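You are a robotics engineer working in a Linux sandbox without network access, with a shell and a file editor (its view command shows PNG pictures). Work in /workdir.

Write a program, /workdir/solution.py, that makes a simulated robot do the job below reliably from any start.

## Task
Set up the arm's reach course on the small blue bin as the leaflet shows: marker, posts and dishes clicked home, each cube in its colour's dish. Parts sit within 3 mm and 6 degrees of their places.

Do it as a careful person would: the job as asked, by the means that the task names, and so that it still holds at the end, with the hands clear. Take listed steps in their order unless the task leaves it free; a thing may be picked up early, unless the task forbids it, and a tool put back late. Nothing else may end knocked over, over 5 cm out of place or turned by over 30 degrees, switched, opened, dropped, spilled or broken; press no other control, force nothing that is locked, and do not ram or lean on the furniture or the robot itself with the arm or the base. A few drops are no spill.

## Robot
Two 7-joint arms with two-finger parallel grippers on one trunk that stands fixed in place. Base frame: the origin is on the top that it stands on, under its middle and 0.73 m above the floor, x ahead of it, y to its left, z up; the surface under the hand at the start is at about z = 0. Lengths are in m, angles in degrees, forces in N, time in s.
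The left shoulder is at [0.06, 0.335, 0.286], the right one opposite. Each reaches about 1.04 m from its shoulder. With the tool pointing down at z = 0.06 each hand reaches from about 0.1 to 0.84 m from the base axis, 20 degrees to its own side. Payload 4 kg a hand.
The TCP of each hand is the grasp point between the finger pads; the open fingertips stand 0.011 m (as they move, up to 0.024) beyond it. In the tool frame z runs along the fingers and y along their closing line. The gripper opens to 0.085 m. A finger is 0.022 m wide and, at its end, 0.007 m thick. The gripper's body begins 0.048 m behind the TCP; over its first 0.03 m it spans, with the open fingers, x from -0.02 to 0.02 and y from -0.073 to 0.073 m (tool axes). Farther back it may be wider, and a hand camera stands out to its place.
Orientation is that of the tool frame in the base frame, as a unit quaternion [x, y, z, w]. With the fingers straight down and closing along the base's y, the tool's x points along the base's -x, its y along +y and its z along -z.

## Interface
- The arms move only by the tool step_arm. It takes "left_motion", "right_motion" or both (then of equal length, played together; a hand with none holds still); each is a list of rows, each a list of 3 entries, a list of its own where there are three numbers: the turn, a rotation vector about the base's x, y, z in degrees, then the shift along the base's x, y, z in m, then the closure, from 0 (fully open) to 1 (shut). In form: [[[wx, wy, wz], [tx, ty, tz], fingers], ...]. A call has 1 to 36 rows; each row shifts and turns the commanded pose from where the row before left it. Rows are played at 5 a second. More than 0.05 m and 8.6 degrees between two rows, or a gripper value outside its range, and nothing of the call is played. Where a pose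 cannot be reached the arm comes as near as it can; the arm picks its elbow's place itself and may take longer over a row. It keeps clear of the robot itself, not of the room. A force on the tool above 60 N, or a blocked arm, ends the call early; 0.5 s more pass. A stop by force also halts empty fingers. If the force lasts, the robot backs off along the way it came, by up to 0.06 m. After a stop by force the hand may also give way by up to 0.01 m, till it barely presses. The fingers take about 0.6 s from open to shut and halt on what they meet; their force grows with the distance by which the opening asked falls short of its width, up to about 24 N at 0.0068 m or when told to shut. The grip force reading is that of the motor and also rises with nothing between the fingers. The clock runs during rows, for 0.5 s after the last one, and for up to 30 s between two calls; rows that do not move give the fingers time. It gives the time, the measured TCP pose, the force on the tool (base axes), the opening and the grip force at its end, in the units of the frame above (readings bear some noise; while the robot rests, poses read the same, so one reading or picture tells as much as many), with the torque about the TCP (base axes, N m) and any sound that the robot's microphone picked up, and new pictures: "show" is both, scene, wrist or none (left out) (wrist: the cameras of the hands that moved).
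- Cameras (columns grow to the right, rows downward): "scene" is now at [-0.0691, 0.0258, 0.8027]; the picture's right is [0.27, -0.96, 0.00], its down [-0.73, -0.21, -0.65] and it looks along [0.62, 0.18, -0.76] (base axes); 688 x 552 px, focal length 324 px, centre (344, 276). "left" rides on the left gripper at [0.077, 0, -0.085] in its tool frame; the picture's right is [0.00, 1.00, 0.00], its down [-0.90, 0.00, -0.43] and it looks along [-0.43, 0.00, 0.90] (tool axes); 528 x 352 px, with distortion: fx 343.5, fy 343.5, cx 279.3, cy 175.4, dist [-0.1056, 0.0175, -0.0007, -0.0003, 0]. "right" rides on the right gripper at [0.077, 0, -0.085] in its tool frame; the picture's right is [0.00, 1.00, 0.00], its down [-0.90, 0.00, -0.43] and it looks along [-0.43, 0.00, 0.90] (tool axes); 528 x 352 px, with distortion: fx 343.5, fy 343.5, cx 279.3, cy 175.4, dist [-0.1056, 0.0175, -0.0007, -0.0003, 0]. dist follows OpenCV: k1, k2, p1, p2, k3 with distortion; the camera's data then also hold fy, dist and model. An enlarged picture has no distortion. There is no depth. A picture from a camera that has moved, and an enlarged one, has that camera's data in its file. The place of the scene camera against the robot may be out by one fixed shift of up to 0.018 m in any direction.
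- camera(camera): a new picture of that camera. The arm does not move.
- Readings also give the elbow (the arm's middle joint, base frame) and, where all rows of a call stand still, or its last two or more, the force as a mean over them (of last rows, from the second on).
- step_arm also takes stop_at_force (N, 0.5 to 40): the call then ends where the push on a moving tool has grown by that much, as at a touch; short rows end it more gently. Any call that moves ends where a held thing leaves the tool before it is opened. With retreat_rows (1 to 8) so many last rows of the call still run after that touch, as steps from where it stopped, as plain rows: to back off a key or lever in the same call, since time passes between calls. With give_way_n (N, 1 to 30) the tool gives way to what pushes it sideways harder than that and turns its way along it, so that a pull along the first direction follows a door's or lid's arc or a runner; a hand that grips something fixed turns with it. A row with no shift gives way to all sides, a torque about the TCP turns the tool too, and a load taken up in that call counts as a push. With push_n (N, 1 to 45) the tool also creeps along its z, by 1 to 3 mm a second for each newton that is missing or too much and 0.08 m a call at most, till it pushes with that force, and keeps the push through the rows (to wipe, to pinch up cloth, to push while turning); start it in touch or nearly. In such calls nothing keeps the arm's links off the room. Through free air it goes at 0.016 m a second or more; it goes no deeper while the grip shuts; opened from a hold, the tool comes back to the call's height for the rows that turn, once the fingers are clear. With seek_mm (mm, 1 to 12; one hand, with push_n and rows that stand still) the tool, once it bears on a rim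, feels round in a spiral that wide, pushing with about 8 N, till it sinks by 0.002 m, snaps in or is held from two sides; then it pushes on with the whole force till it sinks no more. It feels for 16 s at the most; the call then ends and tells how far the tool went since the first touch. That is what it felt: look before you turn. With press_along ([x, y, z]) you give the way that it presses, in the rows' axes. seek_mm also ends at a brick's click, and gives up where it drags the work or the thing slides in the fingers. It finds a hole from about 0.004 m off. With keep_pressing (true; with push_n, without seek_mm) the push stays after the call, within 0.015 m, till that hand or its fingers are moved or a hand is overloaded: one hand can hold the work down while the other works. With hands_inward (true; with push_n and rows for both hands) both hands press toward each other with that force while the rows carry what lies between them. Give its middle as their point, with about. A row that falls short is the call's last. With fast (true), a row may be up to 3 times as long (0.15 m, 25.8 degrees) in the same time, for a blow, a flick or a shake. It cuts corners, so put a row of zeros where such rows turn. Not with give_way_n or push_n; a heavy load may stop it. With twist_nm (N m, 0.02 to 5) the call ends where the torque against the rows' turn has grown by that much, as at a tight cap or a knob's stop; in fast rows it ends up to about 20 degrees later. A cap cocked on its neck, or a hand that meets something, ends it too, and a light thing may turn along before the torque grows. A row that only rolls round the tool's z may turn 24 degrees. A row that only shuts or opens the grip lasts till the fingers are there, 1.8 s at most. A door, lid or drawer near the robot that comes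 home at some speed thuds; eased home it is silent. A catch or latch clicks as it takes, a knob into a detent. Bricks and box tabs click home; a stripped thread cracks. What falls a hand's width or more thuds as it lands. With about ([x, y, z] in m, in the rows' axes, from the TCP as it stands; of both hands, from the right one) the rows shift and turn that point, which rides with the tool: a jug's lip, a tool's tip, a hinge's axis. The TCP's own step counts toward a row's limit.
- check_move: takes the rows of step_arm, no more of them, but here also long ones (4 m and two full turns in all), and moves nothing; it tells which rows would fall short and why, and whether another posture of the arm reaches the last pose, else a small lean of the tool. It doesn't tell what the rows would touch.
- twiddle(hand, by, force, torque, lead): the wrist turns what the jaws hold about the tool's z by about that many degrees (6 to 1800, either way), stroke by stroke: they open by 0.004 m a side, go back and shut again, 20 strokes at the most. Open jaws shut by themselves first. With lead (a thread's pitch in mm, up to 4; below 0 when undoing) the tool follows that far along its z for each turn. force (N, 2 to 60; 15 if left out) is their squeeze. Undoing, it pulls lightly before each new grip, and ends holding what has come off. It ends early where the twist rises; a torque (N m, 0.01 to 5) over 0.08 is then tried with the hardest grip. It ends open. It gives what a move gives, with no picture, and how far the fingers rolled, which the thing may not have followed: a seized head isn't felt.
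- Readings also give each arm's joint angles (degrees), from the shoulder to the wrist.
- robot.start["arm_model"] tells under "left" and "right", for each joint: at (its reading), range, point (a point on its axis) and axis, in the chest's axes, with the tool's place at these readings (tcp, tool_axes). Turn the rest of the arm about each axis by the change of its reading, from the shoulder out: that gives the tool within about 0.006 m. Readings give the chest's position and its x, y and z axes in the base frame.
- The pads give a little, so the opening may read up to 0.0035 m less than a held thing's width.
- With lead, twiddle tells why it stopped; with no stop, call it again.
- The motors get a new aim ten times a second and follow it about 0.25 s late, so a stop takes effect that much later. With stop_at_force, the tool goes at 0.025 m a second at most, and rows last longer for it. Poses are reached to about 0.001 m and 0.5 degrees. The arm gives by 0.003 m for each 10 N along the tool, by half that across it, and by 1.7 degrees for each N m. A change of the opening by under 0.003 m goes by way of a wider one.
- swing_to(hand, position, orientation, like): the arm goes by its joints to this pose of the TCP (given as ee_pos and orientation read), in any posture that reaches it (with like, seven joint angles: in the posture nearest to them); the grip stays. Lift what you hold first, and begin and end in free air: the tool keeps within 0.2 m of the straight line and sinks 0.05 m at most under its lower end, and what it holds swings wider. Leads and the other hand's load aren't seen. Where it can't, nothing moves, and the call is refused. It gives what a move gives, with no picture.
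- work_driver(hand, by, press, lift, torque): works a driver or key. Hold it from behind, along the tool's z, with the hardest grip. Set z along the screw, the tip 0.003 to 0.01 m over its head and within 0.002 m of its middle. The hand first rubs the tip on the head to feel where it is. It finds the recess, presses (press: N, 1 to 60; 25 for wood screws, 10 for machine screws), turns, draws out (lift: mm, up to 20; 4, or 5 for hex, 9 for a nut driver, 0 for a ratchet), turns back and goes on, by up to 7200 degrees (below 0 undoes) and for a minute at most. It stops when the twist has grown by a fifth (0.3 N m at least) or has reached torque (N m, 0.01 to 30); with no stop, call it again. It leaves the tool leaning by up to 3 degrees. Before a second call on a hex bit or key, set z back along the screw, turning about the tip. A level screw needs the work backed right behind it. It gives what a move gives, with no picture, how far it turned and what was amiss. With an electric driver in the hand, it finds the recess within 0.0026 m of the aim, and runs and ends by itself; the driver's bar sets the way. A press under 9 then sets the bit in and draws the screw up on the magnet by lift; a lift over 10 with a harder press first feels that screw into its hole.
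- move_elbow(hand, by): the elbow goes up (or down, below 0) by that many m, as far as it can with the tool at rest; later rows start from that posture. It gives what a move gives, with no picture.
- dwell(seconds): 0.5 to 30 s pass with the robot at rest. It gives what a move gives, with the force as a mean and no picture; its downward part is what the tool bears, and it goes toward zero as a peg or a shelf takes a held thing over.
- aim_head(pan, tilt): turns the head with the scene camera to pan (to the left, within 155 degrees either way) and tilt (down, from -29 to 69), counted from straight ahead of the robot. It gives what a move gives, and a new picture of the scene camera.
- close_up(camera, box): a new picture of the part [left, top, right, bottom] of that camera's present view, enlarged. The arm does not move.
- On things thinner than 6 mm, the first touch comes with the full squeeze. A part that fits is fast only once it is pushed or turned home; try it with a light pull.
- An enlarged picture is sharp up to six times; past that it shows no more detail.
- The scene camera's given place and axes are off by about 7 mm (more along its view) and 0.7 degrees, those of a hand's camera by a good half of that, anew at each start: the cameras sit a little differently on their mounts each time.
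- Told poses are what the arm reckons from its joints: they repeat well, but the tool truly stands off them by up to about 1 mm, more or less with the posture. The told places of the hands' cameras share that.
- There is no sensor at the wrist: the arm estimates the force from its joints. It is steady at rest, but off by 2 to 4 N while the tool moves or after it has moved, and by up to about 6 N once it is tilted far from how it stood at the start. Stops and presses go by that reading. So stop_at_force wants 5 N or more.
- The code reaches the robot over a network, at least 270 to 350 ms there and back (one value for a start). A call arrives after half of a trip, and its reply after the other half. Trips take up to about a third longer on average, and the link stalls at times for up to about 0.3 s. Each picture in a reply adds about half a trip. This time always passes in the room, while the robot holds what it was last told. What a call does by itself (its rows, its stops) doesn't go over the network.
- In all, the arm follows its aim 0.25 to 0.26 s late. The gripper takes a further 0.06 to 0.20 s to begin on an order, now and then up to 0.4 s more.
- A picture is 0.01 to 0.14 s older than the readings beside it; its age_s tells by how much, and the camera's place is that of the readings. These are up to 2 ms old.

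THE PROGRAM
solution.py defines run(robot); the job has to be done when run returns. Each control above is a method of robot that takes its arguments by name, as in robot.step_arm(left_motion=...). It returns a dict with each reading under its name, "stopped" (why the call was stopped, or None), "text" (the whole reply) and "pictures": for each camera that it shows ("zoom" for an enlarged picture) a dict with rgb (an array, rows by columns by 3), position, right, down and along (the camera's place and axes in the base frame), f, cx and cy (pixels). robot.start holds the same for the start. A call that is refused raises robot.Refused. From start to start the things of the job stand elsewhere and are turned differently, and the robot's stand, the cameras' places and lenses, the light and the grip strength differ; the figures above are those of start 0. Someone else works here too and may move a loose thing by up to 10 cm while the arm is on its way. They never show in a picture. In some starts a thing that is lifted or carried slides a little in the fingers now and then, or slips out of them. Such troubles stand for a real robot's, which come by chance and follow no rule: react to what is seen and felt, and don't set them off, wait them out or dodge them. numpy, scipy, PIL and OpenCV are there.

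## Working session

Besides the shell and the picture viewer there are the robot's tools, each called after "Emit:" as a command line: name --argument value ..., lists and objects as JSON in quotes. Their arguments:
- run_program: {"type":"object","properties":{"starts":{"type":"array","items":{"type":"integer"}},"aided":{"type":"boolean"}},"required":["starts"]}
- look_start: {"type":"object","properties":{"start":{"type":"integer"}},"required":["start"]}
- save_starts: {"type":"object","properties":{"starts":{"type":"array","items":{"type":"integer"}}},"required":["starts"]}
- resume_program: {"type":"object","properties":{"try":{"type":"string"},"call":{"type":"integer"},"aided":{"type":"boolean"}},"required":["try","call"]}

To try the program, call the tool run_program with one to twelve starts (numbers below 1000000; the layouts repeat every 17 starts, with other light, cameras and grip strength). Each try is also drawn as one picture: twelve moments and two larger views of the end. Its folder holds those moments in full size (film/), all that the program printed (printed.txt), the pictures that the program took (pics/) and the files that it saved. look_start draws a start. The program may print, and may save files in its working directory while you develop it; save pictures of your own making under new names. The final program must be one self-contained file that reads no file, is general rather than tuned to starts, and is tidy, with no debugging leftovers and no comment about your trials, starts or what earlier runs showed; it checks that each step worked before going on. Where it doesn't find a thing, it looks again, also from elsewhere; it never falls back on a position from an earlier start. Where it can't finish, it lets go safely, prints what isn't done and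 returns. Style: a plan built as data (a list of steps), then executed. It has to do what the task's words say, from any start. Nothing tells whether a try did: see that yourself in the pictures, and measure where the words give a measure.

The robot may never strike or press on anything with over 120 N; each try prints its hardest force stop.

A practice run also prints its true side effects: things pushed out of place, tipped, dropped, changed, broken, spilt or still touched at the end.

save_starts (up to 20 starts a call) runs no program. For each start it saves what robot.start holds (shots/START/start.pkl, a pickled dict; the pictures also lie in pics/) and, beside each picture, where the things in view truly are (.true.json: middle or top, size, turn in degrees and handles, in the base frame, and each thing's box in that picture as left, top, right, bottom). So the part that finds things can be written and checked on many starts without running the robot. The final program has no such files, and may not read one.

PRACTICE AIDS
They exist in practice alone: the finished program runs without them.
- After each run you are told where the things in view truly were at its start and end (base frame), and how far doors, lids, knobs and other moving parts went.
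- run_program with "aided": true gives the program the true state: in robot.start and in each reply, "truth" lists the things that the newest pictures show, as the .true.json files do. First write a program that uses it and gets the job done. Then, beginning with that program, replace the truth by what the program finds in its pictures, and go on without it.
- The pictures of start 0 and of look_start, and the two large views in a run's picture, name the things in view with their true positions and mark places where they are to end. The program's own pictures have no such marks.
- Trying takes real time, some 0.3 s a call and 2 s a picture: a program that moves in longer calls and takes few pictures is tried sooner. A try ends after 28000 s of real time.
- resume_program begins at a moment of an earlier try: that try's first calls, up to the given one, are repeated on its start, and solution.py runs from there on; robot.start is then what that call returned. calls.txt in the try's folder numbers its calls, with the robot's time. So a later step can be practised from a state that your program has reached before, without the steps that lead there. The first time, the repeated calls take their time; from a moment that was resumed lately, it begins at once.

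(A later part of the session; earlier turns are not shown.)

```bash
cd /workdir && cat src/20_see.py
```

```text
# ---------------------------------------------------------------- seeing

def sample(image, pixels):
    """The image's values at pixel places of any shape."""
    flat = np.float32(pixels).reshape(-1, 2)
    padded = np.resize(flat, (-(-len(flat) // 1024), 1024, 2))
    values = cv2.remap(image, padded, None, cv2.INTER_LINEAR, borderMode=cv2.BORDER_REPLICATE)
    return values.reshape((-1,) + image.shape[2:])[:len(flat)].reshape(pixels.shape[:-1] + image.shape[2:])


def blur(image, sigma):
    """Gaussian blur; a wide one is done at a smaller size."""
    if sigma < 8:
        return cv2.GaussianBlur(image, (0, 0), sigma)
    small = cv2.resize(image, None, fx=3 / sigma, fy=3 / sigma, interpolation=cv2.INTER_AREA)
    return cv2.resize(cv2.GaussianBlur(small, (0, 0), 3), image.shape[1::-1], interpolation=cv2.INTER_LINEAR)


def peaks(image, apart, least, most):
    """The (column, row) of the highest local maxima, the highest first."""
    size = int(apart) * 2 + 1
    rows, columns = np.nonzero((image >= cv2.dilate(image, np.ones((size, size)))) & (image > least))
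    found = []
    for k in np.argsort(-image[rows, columns])[:50 * most]:
        if all(np.hypot(columns[k] - column, rows[k] - row) > apart for column, row in found):
            found.append((columns[k], rows[k]))
    return np.array(found[:most], int).reshape(-1, 2)


def grey_balance(rgb):
    """The colour cast, from the nearly grey pixels."""
    pixels = rgb[::3, ::3].reshape(-1, 3) + 4.0
    top = pixels.max(1)
    grey = pixels[(pixels.min(1) > 0.72 * top) & (top > 55) & (top < 245)]
    return np.median(grey / grey.mean(1, keepdims=True), 0) if len(grey) > 200 else np.ones(3)


def hue_gap(hue, colour):
    return np.abs((hue - colour.hue + 180) % 360 - 180)


def likeness(hsv, colour):
    """How much each pixel looks like the colour, from 0 to 1."""
    hue, saturation, value = np.moveaxis(hsv, -1, 0)
    return (ramp(hue_gap(hue, colour), 1.5 * colour.tolerance, 0.6 * colour.tolerance) * ramp(value, 14, 26)
            * ramp(saturation, colour.faint, colour.full) * ramp(saturation, colour.strong + 0.1, colour.strong))


class View:
    """A picture and its camera. Mount is the camera's offset from its told pose: shift, turn and the arm's sag."""

    def __init__(self, picture, mount=np.zeros(7), cast=None):
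        self.cast = grey_balance(picture["rgb"]) if cast is None else cast
        self.rgb = np.float32((picture["rgb"] + 4.0) / self.cast)
        self.size = np.array(self.rgb.shape[1::-1])
        self.focal = picture["f"]
        self.centre = np.array([picture["cx"], picture["cy"]])
        self.lens = np.array(picture.get("dist", np.zeros(5)), float)
        self.told = make_pose(np.stack([picture[k] for k in ("right", "down", "along")], 1), picture["position"])
        self.hsv = cv2.cvtColor(blur(self.rgb, 0.7), cv2.COLOR_RGB2HSV)
        self.glare = blur(np.float32(picture["rgb"].max(2) > 242), 0.7)
        self.exposure = blur(np.float32(picture["rgb"].max(2)), 0.7)
        self.free = np.ones(self.rgb.shape[:2], np.float32)
        self.set_mount(mount)

    def set_mount(self, mount):
        offset = make_pose(Rotation.from_rotvec(mount[3:6]).as_matrix(), mount[:3])
        self.camera = shifted(self.told @ offset, -mount[6] * UP)
        self.eye = self.camera[:3, 3]

    def project(self, points):
        x, y, depth = np.moveaxis(to_local(self.camera, points), -1, 0)
        depth = np.maximum(depth, 1e-3)
        x, y = x / depth, y / depth
        k1, k2, p1, p2 = self.lens[:4]
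        square = np.minimum(x * x + y * y, 2.5)
        radial = 1 + square * (k1 + k2 * square)
        return np.stack([x * radial + 2 * p1 * x * y + p2 * (square + 2 * x * x),
                         y * radial + 2 * p2 * x * y + p1 * (square + 2 * y * y)], -1) * self.focal + self.centre

    def on_level(self, pixels, height):
        """Where the pixels' rays meet a level plane."""
        flat = (np.reshape(pixels, (-1, 1, 2)) - self.centre) / self.focal
        flat = cv2.undistortPoints(flat, np.eye(3), self.lens)[:, 0]
        rays = np.column_stack([flat, np.ones(len(flat))]) @ self.camera[:3, :3].T
        points = self.eye + rays * ((height - self.eye[2]) / np.minimum(rays[:, 2], -1e-3))[:, None]
        return points.reshape(np.shape(pixels)[:-1] + (3,))

    def cover(self, points):
        """Marks the pixels as blocked that lie within the hull of the points."""
        cv2.fillConvexPoly(self.free, cv2.convexHull(np.int32(self.project(points).round())), 0)

    def shows(self, pixels, border=2):
        return ((pixels >= border) & (pixels <= self.size - 1 - border)).all(-1) & (sample(self.free, pixels) > 0.5)

    def scale(self, point):
        """Pixels for each m at a point."""
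        return self.focal / max(to_local(self.camera, point)[2], 0.05)

    def mask(self, colour, scale):
        """Where the colour shows. Glare takes on the colour beside it.

        White is what outshines its surroundings, along with the black that is printed on it.
        """
        if colour is not WHITE:
            like = np.float32(likeness(self.hsv, colour))
            return np.maximum(like, self.glare * (0.3 + 0.7 * ramp(blur(like, 0.006 * scale), 0.02, 0.12)))
        _, saturation, value = np.moveaxis(self.hsv, -1, 0)
        shrink = min(1.0, 400 / scale)
        small = cv2.resize(np.uint8(np.minimum(value, 255)), None, fx=shrink, fy=shrink, interpolation=cv2.INTER_AREA)
        around = cv2.resize(cv2.medianBlur(small, int(0.04 * scale * shrink) * 2 + 1), value.shape[::-1]) + 1.0
        white = np.float32(ramp(value / around, 1.03, 1.25) * ramp(saturation, 0.24, 0.13))
        printed = ramp(value / around, 0.35, 0.25) * ramp(blur(white * self.free, 0.008 * scale), 0.02, 0.08)
        white = np.float32(np.maximum(white, printed * self.free))
        disc = cv2.getStructuringElement(cv2.MORPH_ELLIPSE, (int(0.0045 * scale) * 2 + 1,) * 2)
        return cv2.morphologyEx(white, cv2.MORPH_CLOSE, disc)


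def find_rings(view, around, half):
    """The middles of the plate's ringed holes within half (x, y) of a level pose, as pixels of the view."""
    step = max(0.0003, 0.6 / view.scale(around[:3, 3]))
    x, y = np.meshgrid(*(np.arange(-h, h, step) for h in half))
    pixels = view.project(to_world(around, np.stack([x, y, 0 * x], -1)))
    flat = sample(np.ascontiguousarray(view.rgb.min(2)), pixels)
    reach = int(0.0105 / step)
    radius = np.hypot(*np.mgrid[-reach:reach + 1, -reach:reach + 1]) * step
    ring = np.float32(ramp(radius, 0.0050, 0.0060) - 0.7 * ramp(radius, 0.0075, 0.0085))
    match = cv2.matchTemplate(flat, ring, cv2.TM_CCOEFF_NORMED)
    whole = cv2.erode(np.uint8(view.shows(pixels)), np.uint8(radius < 0.009))[reach:-reach, reach:-reach]
    found = []
    for column, row in peaks(match * whole, 0.015 / step, 0.68, 25):
        patch = match[max(row - 1, 0):row + 2, max(column - 1, 0):column + 2]
        if patch.shape == (3, 3):
            fine = [(line[0] - line[2]) / min(2 * (line[0] - 2 * line[1] + line[2]), -1e-9)
                    for line in (patch[1], patch[:, 1])]
            found.append([*((np.array([column, row]) + np.clip(fine, -1, 1) + reach) * step - half), 0])
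    return view.project(to_world(around, np.reshape(found, (-1, 3))))


def find_plate(view, near):
    """The plate's pose from its holes and its stripe, or None."""
    pixels = find_rings(view, level_pose(*near[:2], PLATE_TOP, 0), np.array([0.24, 0.24]))
    if len(pixels) < 7:
        return None
    rings = view.on_level(pixels, PLATE_TOP)
    yellow = likeness(view.hsv, PLASTIC["yellow"])
    best, best_score = None, 0
    for ring, hole in itertools.product(rings[:8], HOLES):
        rotations = turn("z", np.radians(np.arange(0, 360, 2)))
        poses = make_pose(rotations, ring - rotations @ hole)
        misses = np.linalg.norm(to_world(poses, HOLES)[:, :, None] - rings, axis=-1).min(2)
        holes = ramp(misses, 0.012, 0.002).sum(1)
        striped = sample(yellow, view.project(to_world(poses, STRIPE[4:-4:3]))).mean(1)
        scores = np.where((holes > 6) & (striped > 0.25), holes + 3 * striped, 0)
        if scores.max() > best_score:
            best, best_score = poses[scores.argmax()], scores.max()
    return best


def match_holes(view, plate):
    """The holes (plate frame) that the view shows and their pixels, given the plate's pose within 2 cm."""
    pixels = find_rings(view, plate, np.array([0.080, 0.127]))
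    if not len(pixels):
        return HOLES[:0], pixels
    rings = to_local(plate, view.on_level(pixels, plate[2, 3]))
    holes = HOLES[cdist(rings, HOLES).argmin(1)]
    offsets = rings - holes
    agree = np.linalg.norm(offsets - np.median(offsets, 0), axis=1) < 0.006
    return holes[agree], pixels[agree]


def adjust(sightings, plate, with_mount=False):
    """Fits the plate's pose to (view, holes, pixels) sightings, and the camera's mount too if asked."""
    start = np.concatenate([plate[:2, 3], [yaw_of(plate)], np.zeros(7 * with_mount)])
    leeway = np.array([1, 1, 0.05] + [0.01] * 3 + [0.02] * 3 + [0.0003] if with_mount else [1, 1, 0.01])

    def misses(values):
        pose, found = level_pose(*values[:2], PLATE_TOP, values[2]), []
        for view, holes, pixels in sightings:
            if with_mount:
                view.set_mount(values[3:])
            found.append((view.project(to_world(pose, holes)) - pixels).ravel())
        return np.concatenate(found)

    def misfit(values):
        errors = misses(values) / 0.4
        return np.concatenate([(values - start) / leeway, errors / (1 + errors ** 2 / 4) ** 0.25])

    values = least_squares(misfit, start, x_scale=0.001).x
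    return level_pose(*values[:2], PLATE_TOP, values[2]), values[3:], np.median(np.abs(misses(values)))


def find_leaflet(view):
    """The leaflet's pose and a score, from its three black drawings of the plate."""
    drawings = [(-0.133, 0.194, -0.21), (0.001, 0.062, -0.21), (0.136, 0.067, 0.0)]
    inner = [(x, y, 0) for x in (-0.018, 0, 0.018) for y in (-0.024, -0.008, 0.012, 0.032)]
    outer = [(x, y, 0) for x in (-0.041, 0.041) for y in (-0.034, -0.012, 0.010, 0.034)]
    dark, bright = (Easel.on_sheet([to_world(level_pose(x, y, 0, lean), spots)[:, :2] for x, y, lean in drawings])
                    for spots in (inner, outer))
    light = np.log(view.rgb.mean(2))
    smooth = blur(light, 1.5)

    def score(values):
        poses = level_pose(values[:, 0], values[:, 1], 0, values[:, 2])
        total = 0
        for inside, outside in zip(dark, bright):
            pixels = view.project(to_world(poses, np.concatenate([inside, outside])))
            shade = sample(smooth, pixels)
            low, high = shade[:, :len(inside)], shade[:, len(inside):]
            contrast = high.mean(1) - low.mean(1) - high.std(1) - 0.5 * low.std(1)
            total = total + np.tanh(np.maximum(contrast, 0)) * view.shows(pixels).all(1)
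        return total * (((view.eye - poses[:, :3, 3]) * poses[:, :3, 1]).sum(1) < 0)

    size = 0.022 * view.focal / 0.5
    yaws = np.radians(np.arange(0, 360, 4))
    guesses = [np.zeros((1, 3))]
    for pixel in peaks(blur(light, 2 * size) - blur(light, 0.6 * size), size, 0.08, 25):
        for middle in dark.mean(1):
            places = view.on_level(pixel, middle[2]) - turn("z", yaws) @ middle
            guesses.append(np.column_stack([places[:, :2], yaws]))
    guesses = np.concatenate(guesses)
    random = np.random.default_rng(0)
    for spread in (0.012, 0.008, 0.005, 0.003, 0.002):
        kept = guesses[np.argsort(-score(guesses))[:25]]
        guesses = np.concatenate([kept] + [kept + random.normal(0, spread, kept.shape) * (1, 1, 6) for _ in range(60)])
    scores = score(guesses)
    x, y, yaw = guesses[scores.argmax()]
    return level_pose(x, y, 0, yaw), scores.max()


# Score tells how well the shape fits; alone, how surely it is this part: it shows in full and its colour ends at
# its outline. Tint goes from 0, where it has another part's colour, to 1.
Sighting = namedtuple("Sighting", "pose score alone tint", defaults=(0.0, 0.0, 0.5))
Outline = namedtuple("Outline", "points normals rim")


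class Fitter:
    """Fits a part's shape to a view: by its colour's outline first, then by the edges."""

    # Brightness and two colour differences, the latter weighted up since shadows have none.
    CHANNELS = np.float32([[0.33, 0.34, 0.33], [1.2, -1.2, 0], [0.6, 0.6, -1.2]])
    # From coarse to fine: how far to each side of the outline the picture is probed, and the weight of the edges.
    STAGES = ((0.006, 0), (0.004, 0), (0.0025, 0.5), (0.0015, 1), (0.001, 1), (0.0006, 1))

    def __init__(self, view, part, near, obstacles=()):
        self.view, self.part, self.obstacles = view, part, obstacles
        self.scale = view.scale(near)
        self.like = np.float32(view.mask(part.colour, self.scale))
        self.channels = blur(view.rgb @ self.CHANNELS.T, 0.7)
        self.random = np.random.default_rng(0)

    def outline(self, pose):
        """The visible edge points, their normals in the picture, and which lie on the body's rim.

        Points that crowd together in the picture, as on a face seen edge-on, count once.
        """
        shape, view = self.part.shape, self.view
        eye = to_local(pose, view.eye)
        points, directions, body = shape.edges(eye)
        pixels = view.project(to_world(pose, points))
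        along = unit(view.project(to_world(pose, points + 1e-4 * directions)) - pixels)
        normals = along[:, ::-1] * (1, -1)
        normals *= np.where(((pixels - pixels[body].mean(0)) * normals).sum(1) < 0, -1, 1)[:, None]
        inset = (normals @ pixels[body].T).max(1) - (normals * pixels).sum(1)
        seen = np.flatnonzero(~hidden([Obstacle(shape, np.eye(4), 0, False)], points, eye, 0.0001) & view.shows(pixels))
        seen = seen[np.unique(np.round(pixels[seen] / (0.0022 * self.scale)) @ (1, 1e4), return_index=True)[1]]
        return Outline(points[seen], normals[seen], (body & (inset < 0.0004 * self.scale))[seen])

    def uncovered(self, pose):
        outline = self.outline(pose)
        if not self.obstacles or not len(outline.points):
            return outline
        clear = ~hidden(self.obstacles, to_world(pose, outline.points), self.view.eye, 0.0015)
        return Outline(*(values[clear] for values in outline))

    def contrast(self, pixels, normals, step):
        ahead, behind = (sample(self.channels, pixels + sign * step * normals) for sign in (1, -1))
        return np.linalg.norm(ahead - behind, axis=-1) / (ahead[..., 0] + behind[..., 0] + 30) * 2

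    def colour_step(self, pixels, outline, step):
        """The mean likeness just inside the body's rim, and just outside it."""
        pixels, normals = pixels[..., outline.rim, :], outline.normals[outline.rim]
        inward = min(step, 0.6 * self.part.shape.radius * self.scale)
        return [sample(self.like, pixels + np.multiply.outer(np.array([0.4, 1.0]) * far, normals).reshape(
            (2,) + (1,) * (pixels.ndim - 2) + normals.shape)).mean((0, -1)) for far in (-inward, step)]

    def tint(self, pixels):
        """How clearly the pixels have the part's hue rather than another of the kit. Very bright ones don't tell."""
        colour, palette = self.part.colour, (PAPER if self.part.kind == "cube" else PLASTIC).values()
        if colour not in palette:
            return 1.0
        hsv = cv2.cvtColor(sample(self.view.rgb, pixels), cv2.COLOR_RGB2HSV)
        telling = (np.any([likeness(hsv, other) > 0.3 for other in palette], 0)
                   & (sample(self.view.exposure, pixels) < 220) & self.view.shows(pixels))
        if not telling.any():
            return 0.5
        off = {other: np.median(hue_gap(hsv[telling][:, 0], other)) for other in palette}
        lead = -off.pop(colour) + min(off.values())
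        return 0.5 + np.clip(lead / 20, -0.5, 0.5) * ramp(telling.mean(), 0.005, 0.04)

    def end_marks(self, pose):
        """How clearly the edges show that tell a pegged part's ends apart: its peg and the rings on its top."""
        points, normals, _ = self.uncovered(pose)
        telling = (np.hypot(*points.T[:2]) < self.part.shape.radius - 0.001) & (points[:, 2] <= self.part.shape.high)
        if not telling.any():
            return 0.0
        contrast = self.contrast(self.view.project(to_world(pose, points[telling])), normals[telling], 1)
        return (contrast / (contrast + 0.15)).sum() / (telling.sum() + 3)

    def refit(self, start, spread, **frame):
        """Like fit, but a pose close to start holds unless one farther off is clearly better."""
        close = self.fit(start, np.array(spread) / 3, self.STAGES[3:], **frame)
        far = close if close.score > 0.9 else self.fit(start, spread, self.STAGES, **frame)
        return far if far.score > close.score + 0.05 else close

    def fit(self, start, spread, stages, axes=np.eye(3), pivot=None):
        """The best pose near start. Spread is how far it may be off: shifts (m), then turns (degrees)."""
        pivot = self.part.shape.middle if pivot is None else pivot
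        spread = np.array(spread) * np.repeat([1, np.pi / 180], 3)
        basis = np.diag(spread)[spread > 0]

        def posed(values):
            change = np.atleast_2d(values) @ basis
            rotations = Rotation.from_rotvec(change[:, 3:] @ axes.T).as_matrix() @ start[:3, :3]
            return make_pose(rotations, to_world(start, pivot) + change[:, :3] @ axes.T - rotations @ pivot)

        values, scatter = np.zeros(len(basis)), np.eye(len(basis))
        for step, edge_weight in stages:
            outline = (self.outline if step > 0.003 else self.uncovered)(posed(values)[0])
            if outline.rim.sum() < 8:
                return Sighting(start)
            trials = self.random.multivariate_normal(values, scatter, 70 * len(basis))
            pixels = self.view.project(to_world(posed(trials), outline.points))
            inside, outside = self.colour_step(pixels, outline, max(step, 0.0012) * self.scale + 1)
            scores = inside - outside
            if edge_weight:
                contrast = self.contrast(pixels, outline.normals, max(0.6 * step * self.scale, 1))
                scores = scores + edge_weight * (contrast / (contrast + 0.15)).mean(1)
            if step == 0.004 and scores.max() < 0.2:
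                return Sighting(start)
            best = trials[np.argsort(0.003 * (trials ** 2).sum(1) - scores)[:7 * len(basis)]]
            values, scatter = best.mean(0), 1.3 * np.cov(best.T) + 0.08 * scatter

        for reach in (0.0010, 0.0007, 0.0005):
            outline = self.uncovered(posed(values)[0])
            if outline.rim.sum() < 8:
                return Sighting(start)
            pixels = self.view.project(to_world(posed(np.vstack([values, values + 1e-3 * np.eye(len(basis))])),
                                                outline.points))
            slopes = ((pixels[1:] - pixels[0]) * outline.normals).sum(-1).T / 1e-3
            offsets, strength = self.nearest_edges(pixels[0], outline.normals, reach * self.scale + 1.5)
            noise = 0.0002 * self.scale + 0.3
            change = np.zeros(len(basis))
            for _ in range(5):
                weights = strength / (1 + ((offsets - slopes @ change) / noise) ** 2) / (2 * noise ** 2)
                change = np.linalg.solve(slopes.T * weights @ slopes + np.eye(len(basis)),
                                         slopes.T * weights @ offsets - values)
            values = values + change
        tolerance = (0.0009 if self.part.kind in ("cube", "holder") else 0.0004) * self.scale + 0.6
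        support = np.mean(strength * (np.abs(offsets - slopes @ change) < tolerance))
        pose = posed(values)[0]
        rim, normals = pixels[0][outline.rim], outline.normals[outline.rim]
        middle = self.view.project(to_world(pose, self.part.shape.middle))
        inside = np.mean([sample(self.like, rim + share * (middle - rim)) for share in (0.2, 0.4, 0.65)], 0)
        outside = np.mean([sample(self.like, rim + (far * self.scale + 1.5) * normals) for far in (0.002, 0.005)], 0)
        ending = ramp(outside / (inside.mean() + 1e-6), 0.7, 0.3).mean()
        share = len(outline.points) / max(len(self.outline(pose).points), 1)
        whole = self.view.shows(self.view.project(to_world(pose, self.part.shape.edges(UP)[0]))).mean()
        tint = self.tint(np.linspace(rim, middle[None], 14)[1:-2])
        score = support * ramp(inside.mean(), -0.1, 0.7) * ramp(share * whole, 0.2, 0.5) * ramp(tint, 0.2, 0.45)
        alone = ramp(share * whole, 0.3, 0.75) * ramp(ending, 0.4, 0.85) * ramp(tint, 0.2, 0.7)
        return Sighting(pose, score, alone, tint)

    def nearest_edges(self, pixels, normals, reach):
        """For each pixel the offset of the clearest edge along its normal, and how clear that is (0 to 1)."""
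        steps = np.linspace(-reach, reach, 21)
        probes = pixels[:, None] + steps[:, None] * normals[:, None]
        ahead, behind = (sample(self.channels, probes + sign * normals[:, None]) for sign in (1, -1))
        profile = np.linalg.norm(ahead - behind, axis=-1)
        before, middle, after = profile[:, :-2], profile[:, 1:-1], profile[:, 2:]
        crest = np.sqrt(middle) * (middle >= before) * (middle >= after) * (1 - 0.5 * (steps[1:-1] / reach) ** 2)
        pick = np.arange(len(pixels)), crest.argmax(1)
        fine = (before - after)[pick] / np.minimum(2 * (before - 2 * middle + after)[pick], -1e-6)
        contrast = 2 * middle[pick] / ((ahead + behind)[:, 1:-1, 0][pick] + 30)
        offsets = steps[1:-1][pick[1]] + np.clip(fine, -0.5, 0.5) * (steps[1] - steps[0])
        return offsets, ramp(contrast, 0.03, 0.10) * (crest[pick] > 0)


def resting_pose(shape, rotation, footing):
    """The pose of a shape that touches the floor in this orientation, with its middle over a footing on it."""
    height = -((shape.edges(UP)[0] - shape.middle) @ rotation[2]).min()
    return make_pose(rotation, footing + height * UP - rotation @ shape.middle)


def tilted(tilts, step):
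    """Rotations that tilt a thing by each of the angles toward every side, step apart (degrees)."""
    return [turn("z", np.radians(side)) @ turn("y", np.radians(tilt))
            for tilt in tilts for side in range(0, 360 if tilt % 180 else 1, step)]


def stance_rotations(part, stance):
    """The orientations from which a part is fitted that is "upright", "lying" or "propped" on something."""
    if stance == "lying":
        return tilted(LYING[part.kind], 45)
    if stance == "propped":
        return tilted({"cube": (0, 28), "post": (70, 110)}.get(part.kind, (0, 25, 65, 115, 155, 180)), 45)
    yaws = {"holder": range(0, 180, 15), "cube": range(0, 90, 30)}.get(part.kind, [0])
    return turn("z", np.radians(yaws))


def freedom(part, pose, propped, shifts, angle):
    """The spread and the axes for fitting a loose part. Unless it is propped, it only slides and turns on the level."""
    symmetric = isinstance(part.shape, Round)
    if propped:
        return dict(spread=(*shifts, angle, angle, 0 if symmetric else angle), axes=pose[:3, :3])
    spins = symmetric and abs(pose[2, 2]) > 0.99
    return dict(spread=(*shifts[:2], 0, 0, 0, 0 if spins else angle), axes=turn("z", yaw_of(pose)))


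def colour_patches(fitter, world):
    """The pixels where a part's colour gathers, but for those on the known things of that colour."""
    view, part, colour = fitter.view, fitter.part, fitter.part.name.split()[0]
    size = min(part.shape.radius, 0.02) * fitter.scale
    like = fitter.like * view.free
    pixels = peaks(blur(like, 0.6 * size) - 0.7 * blur(like, 2.0 * size), 1.5 * size, 0.12, 14)
    twins = [to_world(twin.pose, twin.shape.edges(UP)[0]) for twin in world.parts.values()
             if twin is not part and twin.name.startswith(colour) and (twin.home or twin.score > CERTAIN)]
    for twin in twins + [to_world(world.plate, STRIPE)] * (colour == "yellow"):
        outline = cv2.convexHull(np.float32(view.project(twin)))
        pixels = [pixel for pixel in pixels if cv2.pointPolygonTest(outline, np.float32(pixel), True) < -2]
    return pixels


def footings(fitter, world, pixels, stance):
    """The spots on which a part that shows at one of the pixels may rest."""
    view, part, holder = fitter.view, fitter.part, fitter.part is world.holder
    for pixel, floor in itertools.product(pixels, (0,) if holder else (0, HOLDER_TOP, LID_FLOOR, PLATE_TOP)):
        sunk = PEG * (part.pegged and stance == "upright" and floor in (HOLDER_TOP, PLATE_TOP))
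        height = {"upright": part.shape.middle[2] - sunk, "lying": part.shape.radius, "propped": 0.022}[stance]
        middle = view.on_level(pixel, floor + height)
        if ((holder or world.floor(middle) == floor) and np.linalg.norm(middle - world.plate[:3, 3]) < 0.6
                and not hidden(fitter.obstacles, middle, view.eye, 0.006)
                and all(np.linalg.norm(middle - place) > 0.03 for place in part.ruled_out)):
            yield np.append(middle[:2], floor - sunk + 0.005 * (stance == "propped"))


def spot(view, world, part, obstacles):
    """The best sighting of a loose part anywhere in a view, and whether it is propped on something."""
    fitter = Fitter(view, part, view.on_level(view.size / 2, 0.03), obstacles)
    pixels = colour_patches(fitter, world)
    best, best_propped, certain = Sighting(None), False, False
    for stance, trust, tries in (("upright", 1, 5), ("lying", 0.9, 4), ("propped", 0.75, 2 * part.strayed)):
        propped = stance == "propped"
        spread = ((0.005, 0.04), 8) if part is world.holder else ([0.008 if propped else 0.005] * 3, 20)
        for footing in itertools.islice(footings(fitter, world, pixels, stance), tries):
            if certain or best.score > 0.9 * trust:
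                break
            for rotation in stance_rotations(part, stance):
                start = resting_pose(part.shape, rotation, footing)
                seen = fitter.fit(start, stages=Fitter.STAGES, **freedom(part, start, propped, *spread))
                score = seen.score * seen.alone
                if trust * score > best.score:
                    best, best_propped, certain = seen._replace(score=trust * score), propped, score > CERTAIN
    return best, best_propped


def visible_share(view, part, pose, obstacles):
    corners = to_world(pose, part.shape.edges(UP)[0][::3])
    return (view.shows(view.project(corners)) & ~hidden(obstacles, corners, view.eye, 0.002)).mean()


def follow(view, world, part, obstacles):
    """A new sighting of a loose part near its known pose.

    One with a peg may be end for end where it lies, and in a hole or on top of the board where it stands.
    """
    fitter, floor = Fitter(view, part, part.middle, obstacles), world.floor(part.middle)
    upright = part.pose[2, 2] > 0.9 and not part.propped
    leeway = freedom(part, part.pose, part.propped, [0.004] * 3, 6)
    if upright and floor == PLATE_TOP:
        leeway = dict(spread=(0.002, 0.002, 0.001, 2, 2, 6 * (part.kind == "cube")))
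    seen = fitter.refit(part.pose, **leeway)
    if part.pegged and upright:
        sight = (view.eye - part.middle) / (view.eye - part.middle)[2]
        for level, sunk in STANDS:
            rise = level - sunk - part.pose[2, 3]
            if 0.003 < abs(rise) < 0.02 and world.floor(part.middle + rise * sight) == level:
                other = fitter.refit(shifted(seen.pose, (level - sunk - seen.pose[2, 3]) * sight), **leeway)
                seen = other if other.score > seen.score + 0.02 else seen
    if part.pegged and abs(part.pose[2, 2]) < 0.5:
        if fitter.end_marks(part.flipped(seen.pose)) > fitter.end_marks(seen.pose) + 0.02:
            return seen._replace(pose=part.flipped(seen.pose))
    return seen


def seated_fit(view, world, part, obstacles):
    """A sighting of a part at its place, where it can only be off by the play that its seat leaves."""
    start = world.landing(part)
    fitter = Fitter(view, part, start[:3, 3], obstacles)
    if part.pegged:
        return fitter.refit(start, (0.0003, 0.0003, 0, 2.5, 2.5, 0), pivot=PEG * UP)
    start = shifted(start, np.clip((part.pose - start)[:3, 3], -0.005, 0.005) * (1, 1, 0))
    if part.kind == "dish":
        return fitter.refit(start, (0.002, 0.002, 0, 1.5, 1.5, 0), pivot=PIN * UP)
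    flat = fitter.refit(start, (0.002, 0.002, 0, 0, 0, 4))
    perched = flat if flat.score > 0.7 else fitter.refit(shifted(start, 0.003 * UP), (0.004, 0.004, 0.002, 8, 8, 6))
    return perched if perched.score > flat.score + 0.15 else flat


def held_fit(view, part, pose, spread):
    """A sighting of a held part. Spread counts across the fingers' closing line, along it, and upward."""
    axes = turn("z", np.arctan2(-pose[0, 1], pose[1, 1]))
    return Fitter(view, part, to_world(pose, part.shape.middle)).refit(pose, spread, axes=axes)
```

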